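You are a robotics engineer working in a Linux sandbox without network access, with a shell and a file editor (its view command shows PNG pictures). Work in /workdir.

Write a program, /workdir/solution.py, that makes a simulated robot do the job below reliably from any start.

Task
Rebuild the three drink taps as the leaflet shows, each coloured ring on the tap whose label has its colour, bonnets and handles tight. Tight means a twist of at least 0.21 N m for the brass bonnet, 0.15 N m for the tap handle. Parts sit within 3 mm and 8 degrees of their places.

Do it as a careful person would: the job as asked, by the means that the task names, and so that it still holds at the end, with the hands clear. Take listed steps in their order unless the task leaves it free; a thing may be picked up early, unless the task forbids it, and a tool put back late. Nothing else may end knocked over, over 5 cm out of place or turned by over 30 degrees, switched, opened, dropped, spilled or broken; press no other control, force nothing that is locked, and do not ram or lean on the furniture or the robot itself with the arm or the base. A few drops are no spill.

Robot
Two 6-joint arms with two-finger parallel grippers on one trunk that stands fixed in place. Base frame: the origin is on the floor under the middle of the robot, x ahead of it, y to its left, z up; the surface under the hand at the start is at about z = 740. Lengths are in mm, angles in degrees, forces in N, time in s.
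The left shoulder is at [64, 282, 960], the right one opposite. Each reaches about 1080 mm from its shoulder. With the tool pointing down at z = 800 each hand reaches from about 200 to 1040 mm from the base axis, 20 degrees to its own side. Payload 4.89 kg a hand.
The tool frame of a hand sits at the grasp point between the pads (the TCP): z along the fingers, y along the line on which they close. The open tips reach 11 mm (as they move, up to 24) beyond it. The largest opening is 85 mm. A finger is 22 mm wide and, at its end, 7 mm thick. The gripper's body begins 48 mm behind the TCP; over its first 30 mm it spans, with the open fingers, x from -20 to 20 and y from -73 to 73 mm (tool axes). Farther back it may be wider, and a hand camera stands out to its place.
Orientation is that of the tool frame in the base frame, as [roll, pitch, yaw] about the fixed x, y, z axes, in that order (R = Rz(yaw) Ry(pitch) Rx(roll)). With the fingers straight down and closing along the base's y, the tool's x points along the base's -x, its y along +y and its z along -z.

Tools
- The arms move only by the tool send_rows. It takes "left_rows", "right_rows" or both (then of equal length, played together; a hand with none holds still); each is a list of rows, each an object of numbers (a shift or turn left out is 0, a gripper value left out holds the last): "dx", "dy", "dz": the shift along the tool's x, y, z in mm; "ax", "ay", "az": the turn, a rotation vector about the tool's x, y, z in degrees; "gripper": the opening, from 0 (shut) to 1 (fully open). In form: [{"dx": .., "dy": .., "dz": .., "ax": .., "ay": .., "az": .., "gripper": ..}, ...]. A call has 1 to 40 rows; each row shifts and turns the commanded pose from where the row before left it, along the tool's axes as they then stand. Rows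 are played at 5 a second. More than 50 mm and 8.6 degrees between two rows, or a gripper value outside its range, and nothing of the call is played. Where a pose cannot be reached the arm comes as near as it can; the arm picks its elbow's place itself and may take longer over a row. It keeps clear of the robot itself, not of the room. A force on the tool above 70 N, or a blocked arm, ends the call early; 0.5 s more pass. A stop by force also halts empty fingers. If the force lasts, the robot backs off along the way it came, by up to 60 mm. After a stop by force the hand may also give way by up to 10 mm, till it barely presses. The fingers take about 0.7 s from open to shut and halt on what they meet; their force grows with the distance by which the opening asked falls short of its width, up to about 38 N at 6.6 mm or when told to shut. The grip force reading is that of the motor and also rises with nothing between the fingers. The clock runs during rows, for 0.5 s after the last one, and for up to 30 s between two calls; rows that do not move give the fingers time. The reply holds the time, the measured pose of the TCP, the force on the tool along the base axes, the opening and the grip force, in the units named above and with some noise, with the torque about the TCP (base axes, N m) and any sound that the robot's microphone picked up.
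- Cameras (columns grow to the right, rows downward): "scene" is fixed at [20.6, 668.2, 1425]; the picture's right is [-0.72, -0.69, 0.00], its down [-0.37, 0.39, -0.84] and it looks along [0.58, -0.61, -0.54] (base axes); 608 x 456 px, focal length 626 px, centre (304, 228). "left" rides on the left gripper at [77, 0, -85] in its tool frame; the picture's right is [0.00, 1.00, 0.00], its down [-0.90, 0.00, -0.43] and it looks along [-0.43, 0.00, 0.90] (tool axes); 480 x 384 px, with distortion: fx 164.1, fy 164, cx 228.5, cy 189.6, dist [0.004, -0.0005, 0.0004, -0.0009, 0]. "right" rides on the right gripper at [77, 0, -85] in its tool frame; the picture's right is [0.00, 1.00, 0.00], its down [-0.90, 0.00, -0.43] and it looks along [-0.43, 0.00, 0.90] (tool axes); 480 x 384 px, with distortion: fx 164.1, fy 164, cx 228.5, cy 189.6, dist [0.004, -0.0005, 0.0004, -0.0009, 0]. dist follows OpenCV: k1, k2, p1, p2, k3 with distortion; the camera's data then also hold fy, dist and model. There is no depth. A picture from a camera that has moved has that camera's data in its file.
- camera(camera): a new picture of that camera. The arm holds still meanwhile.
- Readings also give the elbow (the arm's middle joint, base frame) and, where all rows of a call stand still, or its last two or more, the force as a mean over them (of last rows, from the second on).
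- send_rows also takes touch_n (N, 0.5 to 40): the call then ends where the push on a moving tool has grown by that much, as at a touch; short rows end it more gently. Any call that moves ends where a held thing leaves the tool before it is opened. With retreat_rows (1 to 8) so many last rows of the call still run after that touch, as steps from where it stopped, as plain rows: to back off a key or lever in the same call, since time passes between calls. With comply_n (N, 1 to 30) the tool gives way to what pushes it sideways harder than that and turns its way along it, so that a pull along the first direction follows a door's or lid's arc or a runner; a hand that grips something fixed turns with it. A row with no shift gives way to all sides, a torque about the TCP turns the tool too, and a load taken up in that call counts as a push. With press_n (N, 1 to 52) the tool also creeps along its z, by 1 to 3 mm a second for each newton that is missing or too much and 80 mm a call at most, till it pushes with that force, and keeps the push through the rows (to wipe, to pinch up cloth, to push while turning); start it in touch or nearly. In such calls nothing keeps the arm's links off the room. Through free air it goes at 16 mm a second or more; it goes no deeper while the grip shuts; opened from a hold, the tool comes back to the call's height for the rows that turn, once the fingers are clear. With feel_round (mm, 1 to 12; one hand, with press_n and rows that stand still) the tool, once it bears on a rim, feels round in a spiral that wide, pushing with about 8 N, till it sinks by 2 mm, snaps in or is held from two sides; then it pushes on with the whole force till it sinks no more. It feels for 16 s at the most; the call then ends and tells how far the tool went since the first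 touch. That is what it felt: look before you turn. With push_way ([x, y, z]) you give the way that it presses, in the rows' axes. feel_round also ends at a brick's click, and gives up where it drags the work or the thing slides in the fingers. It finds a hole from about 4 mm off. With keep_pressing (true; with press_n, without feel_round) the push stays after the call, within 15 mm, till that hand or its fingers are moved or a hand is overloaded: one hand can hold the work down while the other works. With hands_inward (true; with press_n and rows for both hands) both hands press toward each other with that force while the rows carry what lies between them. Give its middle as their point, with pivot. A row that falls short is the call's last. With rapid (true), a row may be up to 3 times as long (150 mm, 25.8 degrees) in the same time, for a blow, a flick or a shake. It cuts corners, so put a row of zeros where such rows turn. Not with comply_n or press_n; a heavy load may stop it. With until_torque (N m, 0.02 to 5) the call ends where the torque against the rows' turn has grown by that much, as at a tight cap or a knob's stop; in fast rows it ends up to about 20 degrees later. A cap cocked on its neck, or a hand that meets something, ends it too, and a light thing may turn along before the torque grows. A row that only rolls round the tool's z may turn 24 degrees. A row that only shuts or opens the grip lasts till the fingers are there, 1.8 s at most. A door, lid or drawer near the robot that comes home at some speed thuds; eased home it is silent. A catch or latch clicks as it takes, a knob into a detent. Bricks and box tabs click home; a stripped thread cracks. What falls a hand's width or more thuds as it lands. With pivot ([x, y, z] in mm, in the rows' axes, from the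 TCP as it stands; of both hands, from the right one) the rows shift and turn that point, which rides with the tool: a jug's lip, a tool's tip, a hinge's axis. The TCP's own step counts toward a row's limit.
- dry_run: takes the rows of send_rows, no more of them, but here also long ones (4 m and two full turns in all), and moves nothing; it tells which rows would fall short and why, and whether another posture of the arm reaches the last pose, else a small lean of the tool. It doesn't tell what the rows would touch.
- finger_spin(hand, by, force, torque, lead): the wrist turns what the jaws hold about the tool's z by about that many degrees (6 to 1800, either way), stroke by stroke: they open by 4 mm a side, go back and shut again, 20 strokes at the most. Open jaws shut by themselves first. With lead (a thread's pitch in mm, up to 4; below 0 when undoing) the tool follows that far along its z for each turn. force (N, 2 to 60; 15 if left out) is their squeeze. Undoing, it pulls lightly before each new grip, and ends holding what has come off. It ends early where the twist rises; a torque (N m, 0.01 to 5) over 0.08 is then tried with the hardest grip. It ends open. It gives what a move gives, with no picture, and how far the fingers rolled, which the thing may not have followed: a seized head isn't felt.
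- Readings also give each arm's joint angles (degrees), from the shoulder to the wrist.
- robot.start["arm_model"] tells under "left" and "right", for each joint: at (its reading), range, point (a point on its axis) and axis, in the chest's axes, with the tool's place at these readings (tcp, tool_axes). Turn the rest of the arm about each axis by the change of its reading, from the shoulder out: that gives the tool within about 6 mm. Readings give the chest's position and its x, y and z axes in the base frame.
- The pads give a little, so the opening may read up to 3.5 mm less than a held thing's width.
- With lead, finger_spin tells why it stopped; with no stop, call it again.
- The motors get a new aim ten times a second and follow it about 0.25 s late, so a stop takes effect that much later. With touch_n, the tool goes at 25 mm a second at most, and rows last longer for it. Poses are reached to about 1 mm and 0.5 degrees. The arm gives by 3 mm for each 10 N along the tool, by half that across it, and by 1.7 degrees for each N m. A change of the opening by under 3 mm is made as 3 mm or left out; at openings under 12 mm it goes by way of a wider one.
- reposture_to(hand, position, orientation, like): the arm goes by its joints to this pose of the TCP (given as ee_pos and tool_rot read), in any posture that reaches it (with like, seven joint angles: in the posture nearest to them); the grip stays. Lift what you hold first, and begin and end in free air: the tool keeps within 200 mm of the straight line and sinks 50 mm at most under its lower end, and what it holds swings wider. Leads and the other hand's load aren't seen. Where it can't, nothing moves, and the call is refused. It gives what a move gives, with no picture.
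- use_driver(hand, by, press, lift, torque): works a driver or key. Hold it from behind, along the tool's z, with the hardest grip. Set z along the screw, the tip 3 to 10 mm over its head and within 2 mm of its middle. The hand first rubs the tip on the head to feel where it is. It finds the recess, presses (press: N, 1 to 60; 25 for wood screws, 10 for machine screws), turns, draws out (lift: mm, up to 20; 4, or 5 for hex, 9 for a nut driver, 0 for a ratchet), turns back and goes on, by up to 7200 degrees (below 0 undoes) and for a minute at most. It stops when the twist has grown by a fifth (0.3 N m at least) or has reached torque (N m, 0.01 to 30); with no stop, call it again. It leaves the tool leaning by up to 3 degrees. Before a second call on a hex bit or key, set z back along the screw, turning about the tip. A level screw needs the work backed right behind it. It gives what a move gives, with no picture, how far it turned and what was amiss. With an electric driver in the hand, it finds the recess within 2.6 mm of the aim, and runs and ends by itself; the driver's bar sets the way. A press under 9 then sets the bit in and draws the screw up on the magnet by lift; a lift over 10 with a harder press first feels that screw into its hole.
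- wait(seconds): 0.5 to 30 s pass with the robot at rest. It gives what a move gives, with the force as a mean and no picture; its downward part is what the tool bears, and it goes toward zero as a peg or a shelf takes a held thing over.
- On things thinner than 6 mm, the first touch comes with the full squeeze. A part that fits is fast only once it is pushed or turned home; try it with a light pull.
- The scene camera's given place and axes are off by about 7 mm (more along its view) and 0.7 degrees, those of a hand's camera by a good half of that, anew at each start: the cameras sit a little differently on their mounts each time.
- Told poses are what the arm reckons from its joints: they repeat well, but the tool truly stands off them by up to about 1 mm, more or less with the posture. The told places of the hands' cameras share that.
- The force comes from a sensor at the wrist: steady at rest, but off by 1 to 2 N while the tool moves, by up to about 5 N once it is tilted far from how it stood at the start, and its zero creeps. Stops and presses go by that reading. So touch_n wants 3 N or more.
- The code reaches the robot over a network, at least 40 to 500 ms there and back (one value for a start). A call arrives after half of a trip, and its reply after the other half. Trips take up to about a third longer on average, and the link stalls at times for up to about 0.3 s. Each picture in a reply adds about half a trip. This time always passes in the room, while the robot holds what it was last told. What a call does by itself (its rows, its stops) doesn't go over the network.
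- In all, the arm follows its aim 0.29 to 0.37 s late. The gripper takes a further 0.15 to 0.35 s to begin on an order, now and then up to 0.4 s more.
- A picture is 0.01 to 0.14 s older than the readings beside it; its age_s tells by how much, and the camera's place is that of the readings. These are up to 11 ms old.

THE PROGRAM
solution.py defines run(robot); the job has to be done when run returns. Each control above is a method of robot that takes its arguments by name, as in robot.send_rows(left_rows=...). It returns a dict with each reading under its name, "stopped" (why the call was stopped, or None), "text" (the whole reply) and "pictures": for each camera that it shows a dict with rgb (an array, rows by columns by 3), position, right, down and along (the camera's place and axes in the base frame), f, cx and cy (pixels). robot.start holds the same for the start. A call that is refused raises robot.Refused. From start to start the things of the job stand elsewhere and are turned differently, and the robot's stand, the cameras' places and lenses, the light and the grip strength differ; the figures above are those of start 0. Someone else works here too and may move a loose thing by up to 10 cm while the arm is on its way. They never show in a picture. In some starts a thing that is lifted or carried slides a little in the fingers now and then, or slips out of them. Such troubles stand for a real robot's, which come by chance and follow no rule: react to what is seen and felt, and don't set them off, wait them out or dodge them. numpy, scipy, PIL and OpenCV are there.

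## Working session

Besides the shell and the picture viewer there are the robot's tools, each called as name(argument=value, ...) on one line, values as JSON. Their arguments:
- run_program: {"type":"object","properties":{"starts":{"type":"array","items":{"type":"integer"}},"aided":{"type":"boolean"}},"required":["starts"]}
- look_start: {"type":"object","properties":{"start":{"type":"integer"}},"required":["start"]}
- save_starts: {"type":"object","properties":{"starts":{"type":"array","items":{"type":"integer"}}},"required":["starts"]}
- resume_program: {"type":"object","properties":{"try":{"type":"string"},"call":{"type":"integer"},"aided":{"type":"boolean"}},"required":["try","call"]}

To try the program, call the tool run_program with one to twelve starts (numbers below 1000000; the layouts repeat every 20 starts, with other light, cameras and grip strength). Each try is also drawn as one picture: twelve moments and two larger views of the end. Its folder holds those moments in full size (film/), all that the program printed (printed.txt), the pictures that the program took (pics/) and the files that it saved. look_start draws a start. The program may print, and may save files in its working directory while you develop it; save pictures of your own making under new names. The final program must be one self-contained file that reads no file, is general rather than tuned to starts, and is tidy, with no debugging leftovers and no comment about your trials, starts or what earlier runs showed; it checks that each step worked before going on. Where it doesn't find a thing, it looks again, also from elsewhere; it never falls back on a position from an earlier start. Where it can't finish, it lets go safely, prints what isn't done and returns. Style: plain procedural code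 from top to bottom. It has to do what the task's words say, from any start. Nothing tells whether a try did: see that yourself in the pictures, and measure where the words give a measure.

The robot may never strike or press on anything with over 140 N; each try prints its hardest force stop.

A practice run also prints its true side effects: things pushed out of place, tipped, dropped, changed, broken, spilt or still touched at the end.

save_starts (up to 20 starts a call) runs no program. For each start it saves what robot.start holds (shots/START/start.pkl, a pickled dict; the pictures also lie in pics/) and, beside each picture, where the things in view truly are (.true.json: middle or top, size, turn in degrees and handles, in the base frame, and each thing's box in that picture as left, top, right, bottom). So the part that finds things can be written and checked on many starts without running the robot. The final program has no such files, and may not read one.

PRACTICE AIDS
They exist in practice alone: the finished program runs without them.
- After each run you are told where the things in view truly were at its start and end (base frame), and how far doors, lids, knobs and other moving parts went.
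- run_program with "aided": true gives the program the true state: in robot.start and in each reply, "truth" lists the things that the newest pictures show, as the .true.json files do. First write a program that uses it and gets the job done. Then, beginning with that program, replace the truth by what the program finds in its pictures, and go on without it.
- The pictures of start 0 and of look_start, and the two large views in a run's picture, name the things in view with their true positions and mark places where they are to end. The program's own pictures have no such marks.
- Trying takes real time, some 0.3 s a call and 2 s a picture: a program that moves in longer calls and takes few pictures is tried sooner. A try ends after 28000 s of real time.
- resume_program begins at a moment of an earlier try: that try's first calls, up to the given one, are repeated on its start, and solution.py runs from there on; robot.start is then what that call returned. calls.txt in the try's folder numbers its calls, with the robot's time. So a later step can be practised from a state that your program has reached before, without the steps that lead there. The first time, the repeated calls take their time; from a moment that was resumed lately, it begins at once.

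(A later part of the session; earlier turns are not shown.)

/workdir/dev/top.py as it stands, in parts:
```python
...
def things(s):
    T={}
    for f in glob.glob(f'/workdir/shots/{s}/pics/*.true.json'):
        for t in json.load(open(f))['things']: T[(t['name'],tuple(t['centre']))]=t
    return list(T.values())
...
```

View /workdir/v/m.png

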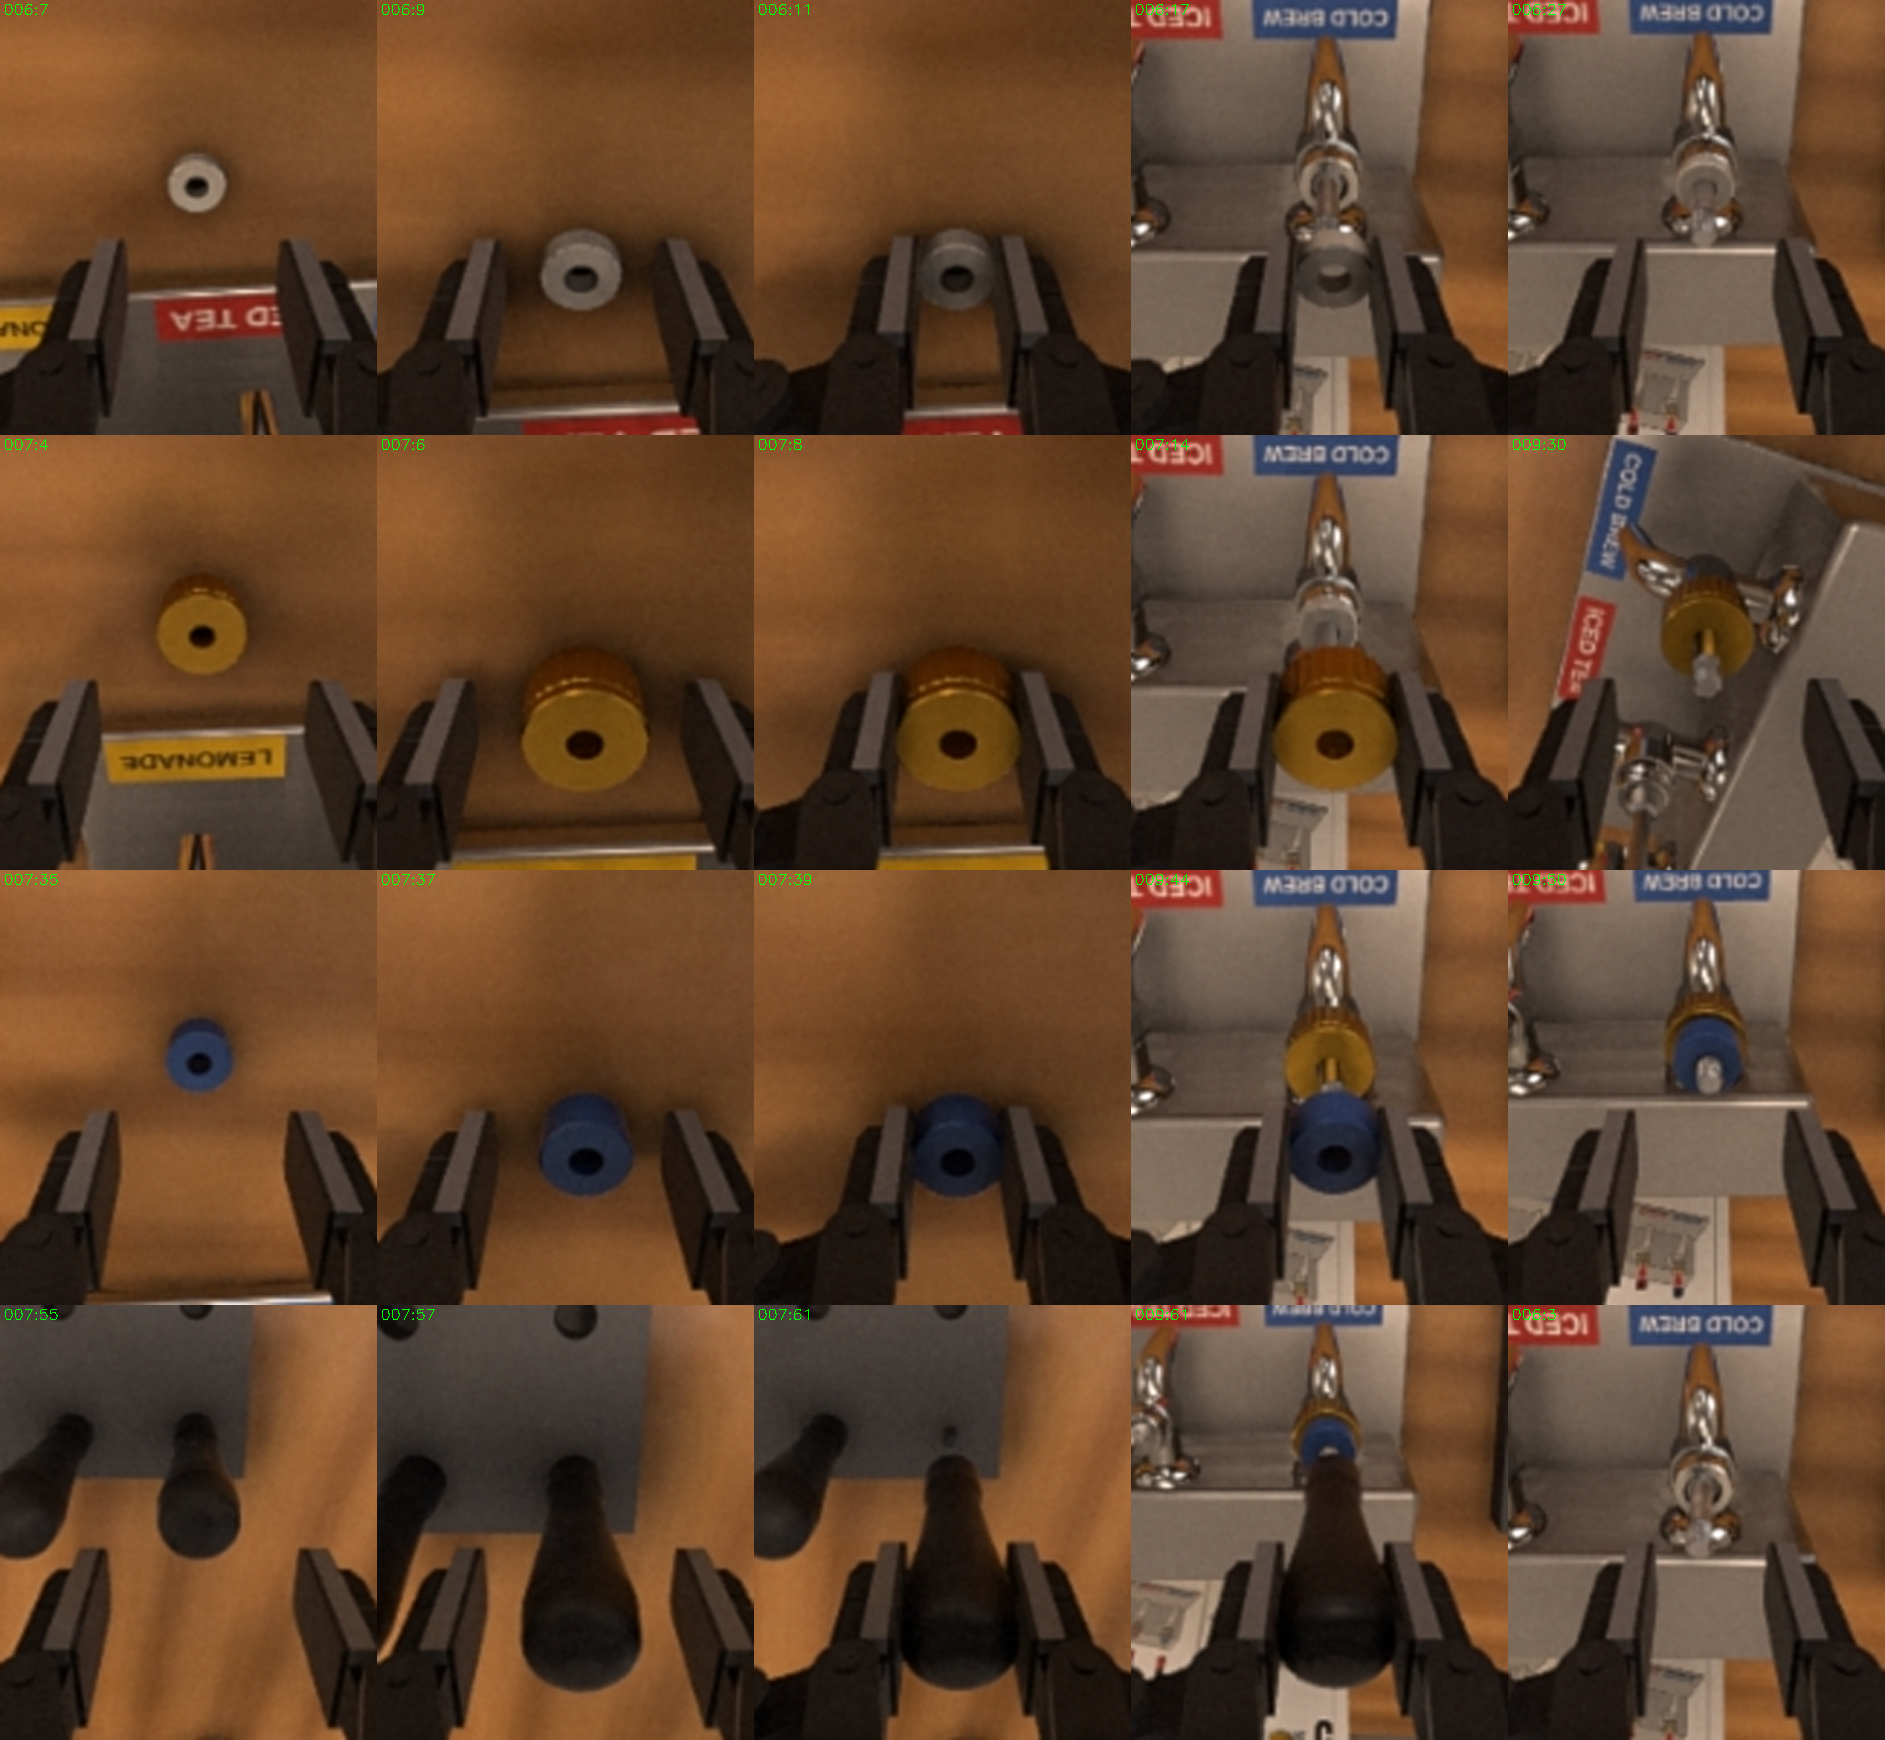

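```bash
cd /workdir; df -h . | tail -1; du -sh runs; cat > dev/chk.py <<'EOF'
from top import *
for s in range(20):
    T=things(s); lev=[t for t in T if 'lever' in t['name']]; han=[t for t in T if 'handle' in t['name']]
    P=np.array([t['centre'][:2] for t in lev+han]); c=P.mean(0); y=lev[0]['yaw']
    R=Rot.from_euler('z',-y,degrees=True).as_matrix()[:2,:2]
    h=[t for t in T if 'head' in t['name']][0]; Rh=Rot.from_euler('z',-h['yaw'],degrees=True).as_matrix()[:2,:2]
    parts=[t for t in T if t['centre'][2]<755]
    Q=np.array([t['centre'][:2] for t in parts]); q=abs((Q-h['centre'][:2])@Rh.T)-[145,80]
    dh=np.linalg.norm(np.maximum(q,0),axis=1); D=np.linalg.norm(Q[:,None]-Q,axis=2)+1e3*np.eye(len(Q))
    print(s,[t['yaw'] for t in lev],len(han),np.round((P-c)@R.T).astype(int).tolist(),len(parts),'dhead',np.sort(dh)[:2].round(),'dpart',D.min().round())
EOF
cd dev; python3 chk.py; cd ..; python3 - <<'EOF'
import pickle,numpy as np
from scipy.spatial.transform import Rotation as Rot
M=np.array([[0,-0.9028,-0.43],[1,0,0],[0,-0.43,0.9028]])
for f in ['003','007','009']:
    L=pickle.load(open(f'runs/{f}_start0/log.pkl','rb')); out=[]
    for n,kw,r in L:
        if 'left_ee_pos' in r: last=r
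        p=r.get('pictures',{}).get('left') if r.get('pictures') else None
        if p is not None:
            R=np.array([p['right'],p['down'],p['along']]).T@M.T
            Rt=Rot.from_euler('xyz',last['left_tool_rot'],degrees=True)
            out.append(np.r_[last['left_ee_pos'],p['position']-R@[76.87,0,-85]-last['left_ee_pos'],(Rot.from_matrix(R)*Rt.inv()).as_rotvec(degrees=True)])
    out=np.array(out); print(f,np.median(out[:,3:],0).round(2),np.median(abs(out[:,3:]-np.median(out[:,3:],0)),0).round(2))
    if f=='007': print(out.round(1)[::2])
EOF
```

```text
/dev/vda        252G  1.8G   80G   3% /
380M	runs
0 [-81.0, -81.0, -81.0] 3 [[30, -60], [30, 0], [30, 60], [-29, -60], [-30, 0], [-31, 60]] 9 dhead [44. 45.] dpart 56.0
1 [-74.0, -74.0, -74.0] 3 [[30, -60], [30, 0], [30, 60], [-30, -60], [-30, 0], [-31, 60]] 9 dhead [56. 89.] dpart 67.0
2 [-122.0, -122.0, -122.0] 3 [[30, -61], [30, -1], [31, 60], [-30, -59], [-30, 0], [-30, 60]] 9 dhead [62. 69.] dpart 81.0
3 [-73.0, -73.0, -73.0] 3 [[30, -60], [30, -1], [30, 60], [-30, -60], [-30, 0], [-30, 60]] 9 dhead [43. 88.] dpart 50.0
4 [-112.0, -112.0, -112.0] 3 [[30, -60], [31, 0], [30, 60], [-31, -60], [-30, 0], [-30, 60]] 9 dhead [34. 54.] dpart 58.0
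5 [-88.0, -88.0, -88.0] 3 [[30, -60], [30, 0], [31, 60], [-30, -60], [-30, 0], [-29, 60]] 9 dhead [54. 71.] dpart 68.0
6 [-69.0, -69.0, -69.0] 3 [[30, -60], [30, 0], [30, 60], [-30, -60], [-30, 0], [-30, 60]] 9 dhead [62. 69.] dpart 62.0
7 [-109.0, -109.0, -109.0] 3 [[30, -60], [30, 0], [30, 60], [-30, -60], [-30, 0], [-30, 60]] 9 dhead [73. 87.] dpart 57.0
8 [-115.0, -115.0, -115.0] 3 [[30, -60], [30, 0], [30, 60], [-30, -60], [-30, 0], [-30, 60]] 9 dhead [66. 91.] dpart 51.0
9 [-90.0, -90.0, -90.0] 3 [[30, -60], [30, 0], [30, 60], [-30, -60], [-30, 0], [-30, 60]] 9 dhead [61. 68.] dpart 48.0
10 [-86.0, -86.0, -86.0] 3 [[29, -60], [30, 0], [31, 60], [-31, -60], [-30, 0], [-29, 60]] 9 dhead [41. 45.] dpart 55.0
11 [-59.0, -59.0, -59.0] 3 [[30, -60], [30, 1], [30, 60], [-30, -60], [-30, 0], [-30, 59]] 9 dhead [43. 53.] dpart 57.0
12 [-56.0, -56.0, -56.0] 3 [[30, -60], [30, 0], [29, 60], [-30, -60], [-30, 0], [-30, 60]] 9 dhead [74. 80.] dpart 66.0
13 [-71.0, -71.0, -71.0] 3 [[30, -60], [30, 0], [31, 60], [-31, -60], [-30, 0], [-30, 60]] 9 dhead [59. 70.] dpart 64.0
14 [-70.0, -70.0, -70.0] 3 [[30, -60], [30, 0], [30, 60], [-30, -60], [-30, 0], [-30, 60]] 9 dhead [ 56. 114.] dpart 42.0
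15 [-76.0, -76.0, -76.0] 3 [[30, -61], [30, 0], [31, 60], [-31, -60], [-30, 1], [-30, 60]] 9 dhead [35. 40.] dpart 64.0
16 [-61.0, -61.0, -61.0] 3 [[30, -59], [30, 0], [29, 60], [-30, -60], [-30, -1], [-30, 60]] 9 dhead [43. 49.] dpart 57.0
17 [-75.0, -75.0, -75.0] 3 [[31, -60], [30, 0], [30, 60], [-30, -60], [-30, 0], [-31, 60]] 9 dhead [45. 53.] dpart 83.0
18 [-68.0, -68.0, -68.0] 3 [[30, -60], [30, 0], [29, 60], [-30, -60], [-30, 0], [-30, 59]] 9 dhead [40. 68.] dpart 78.0
19 [-72.0, -72.0, -72.0] 3 [[30, -60], [30, 0], [30, 60], [-31, -60], [-30, 0], [-29, 60]] 9 dhead [39. 47.] dpart 60.0
003 [ 0.51 -0.66  0.97 -0.06  0.    0.02] [0.1  0.1  0.13 0.02 0.02 0.02]
007 [ 0.53 -0.73  0.95 -0.05 -0.02  0.02] [0.1  0.09 0.16 0.03 0.03 0.02]
[[ 6.2920e+02  1.9430e+02  9.6580e+02  5.0000e-01 -7.0000e-01  1.5000e+00
  -1.0000e-01  0.0000e+00  0.0000e+00]
 [ 5.3040e+02  1.0500e+01  7.6670e+02  6.0000e-01 -8.0000e-01  8.0000e-01
  -1.0000e-01 -0.0000e+00 -1.0000e-01]
 [ 5.3030e+02  1.1600e+01  1.0009e+03  6.0000e-01 -6.0000e-01  8.0000e-01
  -0.0000e+00 -1.0000e-01 -0.0000e+00]
 [ 6.2760e+02  1.9250e+02  9.0250e+02  4.0000e-01 -8.0000e-01  1.0000e+00
  -0.0000e+00  0.0000e+00  0.0000e+00]
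 [ 6.2760e+02  1.9200e+02  8.9950e+02  2.0000e-01 -1.0000e+00  9.0000e-01
  -0.0000e+00 -0.0000e+00 -0.0000e+00]
 [ 6.2890e+02  1.9230e+02  8.9980e+02  6.0000e-01 -8.0000e-01  1.2000e+00
  -1.0000e-01  0.0000e+00  0.0000e+00]
 [ 6.2860e+02  1.9250e+02  9.0000e+02  5.0000e-01 -1.1000e+00  8.0000e-01
  -0.0000e+00 -1.0000e-01 -1.0000e-01]
 [ 4.4110e+02  1.4560e+02  8.1940e+02  4.0000e-01 -7.0000e-01  1.0000e+00
  -1.0000e-01 -0.0000e+00  1.0000e-01]
 [ 4.4120e+02  1.4480e+02  7.6580e+02  3.0000e-01 -7.0000e-01  8.0000e-01
  -1.0000e-01 -1.0000e-01  0.0000e+00]
 [ 6.2770e+02  1.9210e+02  9.2350e+02  6.0000e-01 -6.0000e-01  6.0000e-01
  -1.0000e-01  0.0000e+00  0.0000e+00]
 [ 6.2780e+02  1.9220e+02  8.9620e+02  6.0000e-01 -8.0000e-01  1.1000e+00
  -0.0000e+00 -1.0000e-01  0.0000e+00]
 [ 5.7450e+02  3.8920e+02  8.9980e+02  5.0000e-01 -9.0000e-01  9.0000e-01
  -0.0000e+00 -0.0000e+00  0.0000e+00]
 [ 5.7470e+02  3.8910e+02  8.4750e+02  6.0000e-01 -7.0000e-01  9.0000e-01
  -0.0000e+00 -0.0000e+00  0.0000e+00]
 [ 6.2710e+02  1.9300e+02  9.8190e+02  9.0000e-01 -7.0000e-01  6.0000e-01
  -0.0000e+00  0.0000e+00  0.0000e+00]
 [ 6.2680e+02  1.9220e+02  9.6850e+02  5.0000e-01 -7.0000e-01  1.1000e+00
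  -1.0000e-01 -0.0000e+00 -0.0000e+00]
 [ 6.2620e+02  1.9210e+02  9.6910e+02  3.0000e-01 -9.0000e-01  1.3000e+00
  -1.0000e-01  0.0000e+00 -0.0000e+00]
 [ 6.2530e+02  1.9090e+02  9.7010e+02  4.0000e-01 -8.0000e-01  1.3000e+00
  -1.0000e-01 -0.0000e+00  0.0000e+00]]
009 [ 0.48 -0.63  1.08 -0.06 -0.02 -0.02] [0.12 0.07 0.1  0.03 0.03 0.02]
```

```bash
cd /workdir; mkdir -p src; cat > src/a_motion.py <<'EOF'
import itertools

import cv2
import numpy as np
from scipy.optimize import least_squares
from scipy.spatial.transform import Rotation as Rot

TABLE = 740.0
CAMERA_AT = np.array([76.87, 0.0, -85.0])
CAMERA_AXES = np.array([[0, -0.9028, -0.43], [1, 0, 0], [0, -0.43, 0.9028]])
WRIST_LIMIT = 170.0
PARK = {'left': (420, 520, 1100), 'right': (300, -690, 1100)}

io = {}
arms = {}


def turn_z(angle):
    return Rot.from_euler('z', angle, degrees=True)


def wrap(angle):
    return (angle + 180.0) % 360.0 - 180.0


def tool_rotation(yaw, lean=None):
    lean = Rot.identity() if lean is None else lean
    return turn_z(yaw) * lean * Rot.from_euler('y', 180, degrees=True)


def heading(hand, p):
    """Azimuth of the arm's plane when the tool hangs straight down at p."""
    d = np.asarray(p[:2]) - arms[hand]['base']
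    return np.degrees(np.arctan2(d[1], d[0]) + np.arcsin(np.clip(arms[hand]['aside'] / np.hypot(*d), -1, 1)))


def measured(hand):
    reply = io['reply']
    return np.array(reply[hand + '_ee_pos'], float), Rot.from_euler('xyz', reply[hand + '_tool_rot'], degrees=True)


def set_belief(hand, p, rotation):
    """Notes the commanded pose, with its yaw counted as the wrist joint stands."""
    joints = io['reply'][hand + '_joint angles']
    near = (joints[6] - joints[0]) * (1 if hand == 'left' else -1)
    flat = rotation * Rot.from_euler('y', 180, degrees=True)
    x, y, z, w = flat.as_quat()
    yaw = near + wrap(np.degrees(2 * np.arctan2(z, w)) - near)
    arms[hand].update(p=np.array(p, float), yaw=yaw, lean=turn_z(-yaw) * flat)


def begin(robot):
    io.update(robot=robot, reply=robot.start)
    for hand in ('left', 'right'):
        model = robot.start['arm_model'][hand]
        base = np.array(model['point'][0][:2])
        aside = -np.dot(np.array(model['tcp'][:2]) - base, model['axis'][1][:2])
        arms[hand] = dict(base=base, aside=aside, mount=np.zeros(6), offsets=[])
        set_belief(hand, *measured(hand))


def send(hand, rows, **options):
    for i in range(0, len(rows), 40):
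        io['reply'] = io['robot'].send_rows(**{hand + '_rows': rows[i:i + 40]}, **options)
        if io['reply']['stopped']:
            break
    return io['reply']


def reading(hand, name):
    return io['reply'][hand + '_' + name]


def move(hand, p, yaw=None, lean=None, opening=None, step=45.0, settle=False, **options):
    """Straight move of the TCP; returns why it was stopped, or None."""
    arm = arms[hand]
    p = np.array(p, float)
    lean = Rot.identity() if lean is None else lean
    yaw = arm['yaw'] if yaw is None else yaw
    middle = heading(hand, p)
    if abs(yaw - middle) > WRIST_LIMIT + 3:
        yaw = middle + np.clip(wrap(yaw - middle), -WRIST_LIMIT, WRIST_LIMIT)
    tip = (arm['lean'].inv() * lean).as_rotvec()
    angle = abs(yaw - arm['yaw']) + np.degrees(np.linalg.norm(tip))
    count = max(1, int(np.ceil(np.linalg.norm(p - arm['p']) / step)), int(np.ceil(angle / (8 if options else 18))))
    if angle / count > 8:
        options['rapid'] = True
    rows, before = [], tool_rotation(arm['yaw'], arm['lean'])
    for k in range(1, count + 1):
        now = tool_rotation(arm['yaw'] + (yaw - arm['yaw']) * k / count, arm['lean'] * Rot.from_rotvec(tip * k / count))
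        values = np.r_[before.inv().apply((p - arm['p']) / count), (before.inv() * now).as_rotvec(degrees=True)]
        rows.append(dict(zip(('dx', 'dy', 'dz', 'ax', 'ay', 'az'), map(float, values))))
        before = now
    if opening is not None:
        rows[0]['gripper'] = opening / 85.0
    stopped = send(hand, rows + [{}] * (3 if settle else 0), **options)['stopped']
    q, rotation = measured(hand)
    aim = tool_rotation(yaw, lean)
    if stopped and 'line' in stopped:
        along = (p - arm['p']) / np.linalg.norm(p - arm['p'])
        set_belief(hand, arm['p'] + along * np.dot(q - arm['p'], along), aim)
    elif stopped or np.linalg.norm(q - p) > 12:
        set_belief(hand, q, rotation)
    elif settle:
        set_belief(hand, p + 0.6 * (q - p), aim * Rot.from_rotvec(0.6 * (aim.inv() * rotation).as_rotvec()))
    else:
        set_belief(hand, p, aim)
    return stopped


def grip(hand, opening):
    send(hand, [{'gripper': opening / 85.0}])
    return reading(hand, 'width')


def picture(hand):
    """A picture of the hand's camera, its place given in the frame of the TCP readings."""
    shot = io['robot'].camera(camera=hand)['pictures'][hand]
    axes = np.array([shot['right'], shot['down'], shot['along']]).T
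    tcp = shot['position'] - axes @ CAMERA_AXES.T @ CAMERA_AT
    arms[hand]['offsets'].append(tcp - measured(hand)[0])
    offset = np.median(arms[hand]['offsets'], axis=0)
    return dict(shot, hand=hand, axes=axes, position=shot['position'] - offset, tcp=tcp - offset, tool=axes @ CAMERA_AXES.T)
EOF
cat > dev/logwrap.py <<'EOF'

import pickle
class Log:
    def __init__(s,robot):
        s.robot=robot; s.start=robot.start; s.Refused=robot.Refused; s.log=[('start',{},s.pack(robot.start))]; s.truth=robot.start.get('truth'); s.notes=[]
    def pack(s,r):
        r=dict(r); r.pop('text',None)
        if r.get('pictures'): r['pictures']={k:dict(v,rgb=cv2.imencode('.png',v['rgb'])[1]) for k,v in r['pictures'].items()}
        return r
    def __getattr__(s,n):
        f=getattr(s.robot,n)
        def g(**kw):
            r=f(**kw); s.log.append((n,kw,s.pack(r)))
            if r.get('truth'): s.truth=r['truth']
            return r
        return g
    def note(s,*a): s.log.append(('note',a,{}))
    def save(s):
        pickle.dump(s.log,open('log.pkl','wb'))
def run(robot):
    robot=Log(robot)
    try: main(robot)
    finally: robot.save()
EOF
cat > dev/d1.py <<'EOF'
def main(robot):
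    begin(robot); T={}
    def upd():
        for t in robot.truth: T[(t['name'],round(t['centre'][0]/8),round(t['centre'][1]/8))]=t
    upd()
    def look(tag,h,p,yaw=0,**k):
        s=move(h,p,yaw,settle=True,**k); robot.note(tag); picture(h); upd()
        e=measured(h)[0]-p
        if s or np.linalg.norm(e)>2: print(tag,p,yaw,e.round(1),s)
    def parts(): 
        P=[]
        for t in T.values():
            if t['centre'][2]<755 and all(np.hypot(*(np.array(t['centre'][:2])-q['centre'][:2]))>15 for q in P): P.append(t)
        return P
    far=lambda t: np.hypot(t['centre'][0]-60,t['centre'][1]-420)>860
    look('survey','left',(520,320,1030)); look('survey','left',(760,320,1030))
    move('left',PARK['left'],0)
    for p in ((520,-250,1030),(760,-250,1030),(820,-80,1030)): look('survey','right',p)
    for t in [t for t in parts() if far(t)][:2]:
        move('right',(*t['centre'][:2],930),0,opening=50); look('hover','right',(*t['centre'][:2],930)); look('hover','right',(*t['centre'][:2],930),-160)
    move('right',(*arms['right']['p'][:2],1030)); look('park','right',PARK['right'],-70)
    for p in ((520,30,1030),(800,80,1030)): look('survey','left',p)
    h=[t for t in T.values() if 'head' in t['name']][0]
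    tap=lambda k: (np.array(h['centre'])+turn_z(h['yaw']).apply([90*k,-19.3,0]))[:2]
    def Y(p,y): m=heading('left',p); return m+np.clip(wrap(y-m),-169,169)
    order=sorted((Y(tap(0),h['yaw']+90*k) for k in range(4)))
    move('left',(*tap(0),1030),order[0])
    for y in order: look('calib','left',(*tap(0),960),y)
    for k,y in ((1,order[3]),(0,order[2]),(-1,order[3]),(-1,order[1]),(0,order[0]),(1,order[1])): look('calib','left',(*tap(k),905),y)
    move('left',(*tap(1),960))
    lev=[t for t in T.values() if 'lever' in t['name']]; ry=lev[0]['yaw']
    c=np.mean([t['centre'][:2] for t in T.values() if 'lever' in t['name'] or 'handle' in t['name']],0)
    for y in (ry+180,ry+90,ry):
        d=turn_z(y).apply([77,0,0])[:2]; look('rack','left',(*(c+d),960),Y(c+d,y))
    look('lever','left',(*lev[0]['centre'][:2],880),Y(c,ry+180),opening=30)
    move('left',(*lev[0]['centre'][:2],930))
    for t in [t for t in parts() if not far(t)]:
        look('hover','left',(*t['centre'][:2],930),0,opening=50)
        if abs(turn_z(-h['yaw']).apply(np.array(t['centre'])-h['centre'])[:2]/[245,180]).max()>1 and t['centre'][0]<740:
            look('near','left',(*t['centre'][:2],825)); move('left',(*t['centre'][:2],930))
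    print(len(parts()),io['reply']['time_s'])
EOF
cat src/a_motion.py dev/logwrap.py dev/d1.py > solution.py; python3 -c "import solution"
```

```text
(no output)
```

run_program(starts=[100,103], aided=true)

```text
start 100: the program ran to its end; ended at 109 s after 74 calls; force stops 0; side effects: none; picture: runs/018_start100/film.png
truly, at the start (base frame, mm): tap head middle [653.0, 103.0, 796.0], turned -86.0 degrees; tap lever middle [584.0, 330.0, 777.0], turned -81.0 degrees; nylon bush middle [580.0, -323.0, 744.0], turned -110.0 degrees; blue ring middle [441.0, 145.0, 747.0], turned 56.0 degrees; tap lever middle [643.0, 340.0, 777.0], turned -81.0 degrees; nylon bush middle [714.0, -236.0, 744.0], turned 24.0 degrees; red ring middle [688.0, -85.0, 747.0], turned -43.0 degrees; tap lever middle [703.0, 349.0, 777.0], turned -81.0 degrees; nylon bush middle [530.0, 78.0, 744.0], turned -54.0 degrees; yellow ring middle [598.0, -109.0, 747.0], turned 36.0 degrees; brass bonnet middle [529.0, -66.0, 750.0], turned -173.0 degrees; tap handle middle [575.0, 389.0, 810.0], turned 99.0 degrees; brass bonnet middle [720.0, -292.0, 750.0], turned 48.0 degrees; tap handle middle [634.0, 399.0, 810.0], turned 99.0 degrees; brass bonnet middle [542.0, -137.0, 750.0], turned -3.0 degrees; tap handle middle [693.0, 409.0, 810.0], turned 99.0 degrees
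truly, at the end (base frame, mm): tap head middle [653.0, 103.0, 796.0], turned -86.0 degrees; tap lever middle [584.0, 330.0, 777.0], turned -81.0 degrees; nylon bush middle [580.0, -323.0, 744.0], turned -110.0 degrees; blue ring middle [441.0, 145.0, 747.0], turned 56.0 degrees; tap lever middle [643.0, 340.0, 777.0], turned -81.0 degrees; nylon bush middle [714.0, -236.0, 744.0], turned 24.0 degrees; red ring middle [688.0, -85.0, 747.0], turned -43.0 degrees; tap lever middle [703.0, 349.0, 777.0], turned -81.0 degrees; nylon bush middle [530.0, 78.0, 744.0], turned -54.0 degrees; yellow ring middle [598.0, -109.0, 747.0], turned 36.0 degrees; brass bonnet middle [529.0, -66.0, 750.0], turned -173.0 degrees; tap handle middle [575.0, 389.0, 810.0], turned 99.0 degrees; brass bonnet middle [720.0, -292.0, 750.0], turned 48.0 degrees; tap handle middle [634.0, 399.0, 810.0], turned 99.0 degrees; brass bonnet middle [542.0, -137.0, 750.0], turned -3.0 degrees; tap handle middle [693.0, 409.0, 810.0], turned 99.0 degrees
9 108.4

start 103: the program ran to its end; ended at 118 s after 70 calls; force stops 0; side effects: none; picture: runs/018_start103/film.png
truly, at the start (base frame, mm): tap head middle [493.0, -48.0, 796.0], turned -175.0 degrees; tap lever middle [624.0, 250.0, 777.0], turned -73.0 degrees; nylon bush middle [674.0, 39.0, 744.0], turned 163.0 degrees; blue ring middle [640.0, -283.0, 747.0], turned 84.0 degrees; tap lever middle [681.0, 268.0, 777.0], turned -73.0 degrees; nylon bush middle [724.0, -2.0, 744.0], turned -68.0 degrees; red ring middle [568.0, -284.0, 747.0], turned -140.0 degrees; tap lever middle [739.0, 285.0, 777.0], turned -73.0 degrees; nylon bush middle [713.0, -178.0, 744.0], turned 53.0 degrees; yellow ring middle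 [690.0, -282.0, 747.0], turned 123.0 degrees; brass bonnet middle [600.0, -208.0, 750.0], turned -104.0 degrees; tap handle middle [606.0, 308.0, 810.0], turned 107.0 degrees; brass bonnet middle [652.0, -349.0, 750.0], turned -94.0 degrees; tap handle middle [664.0, 325.0, 810.0], turned 107.0 degrees; brass bonnet middle [465.0, -325.0, 750.0], turned 21.0 degrees; tap handle middle [721.0, 343.0, 810.0], turned 107.0 degrees
truly, at the end (base frame, mm): tap head middle [493.0, -48.0, 796.0], turned -175.0 degrees; tap lever middle [624.0, 250.0, 777.0], turned -73.0 degrees; nylon bush middle [674.0, 39.0, 744.0], turned 163.0 degrees; blue ring middle [640.0, -283.0, 747.0], turned 84.0 degrees; tap lever middle [681.0, 268.0, 777.0], turned -73.0 degrees; nylon bush middle [724.0, -2.0, 744.0], turned -68.0 degrees; red ring middle [568.0, -284.0, 747.0], turned -140.0 degrees; tap lever middle [739.0, 285.0, 777.0], turned -73.0 degrees; nylon bush middle [713.0, -178.0, 744.0], turned 53.0 degrees; yellow ring middle [690.0, -282.0, 747.0], turned 123.0 degrees; brass bonnet middle [600.0, -208.0, 750.0], turned -104.0 degrees; tap handle middle [606.0, 308.0, 810.0], turned 107.0 degrees; brass bonnet middle [652.0, -349.0, 750.0], turned -94.0 degrees; tap handle middle [664.0, 325.0, 810.0], turned 107.0 degrees; brass bonnet middle [465.0, -325.0, 750.0], turned 21.0 degrees; tap handle middle [721.0, 343.0, 810.0], turned 107.0 degrees
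9 117.8
```

```bash
cd /workdir; ls runs | tail -3
```

```text
017_start0
018_start100
018_start103
```

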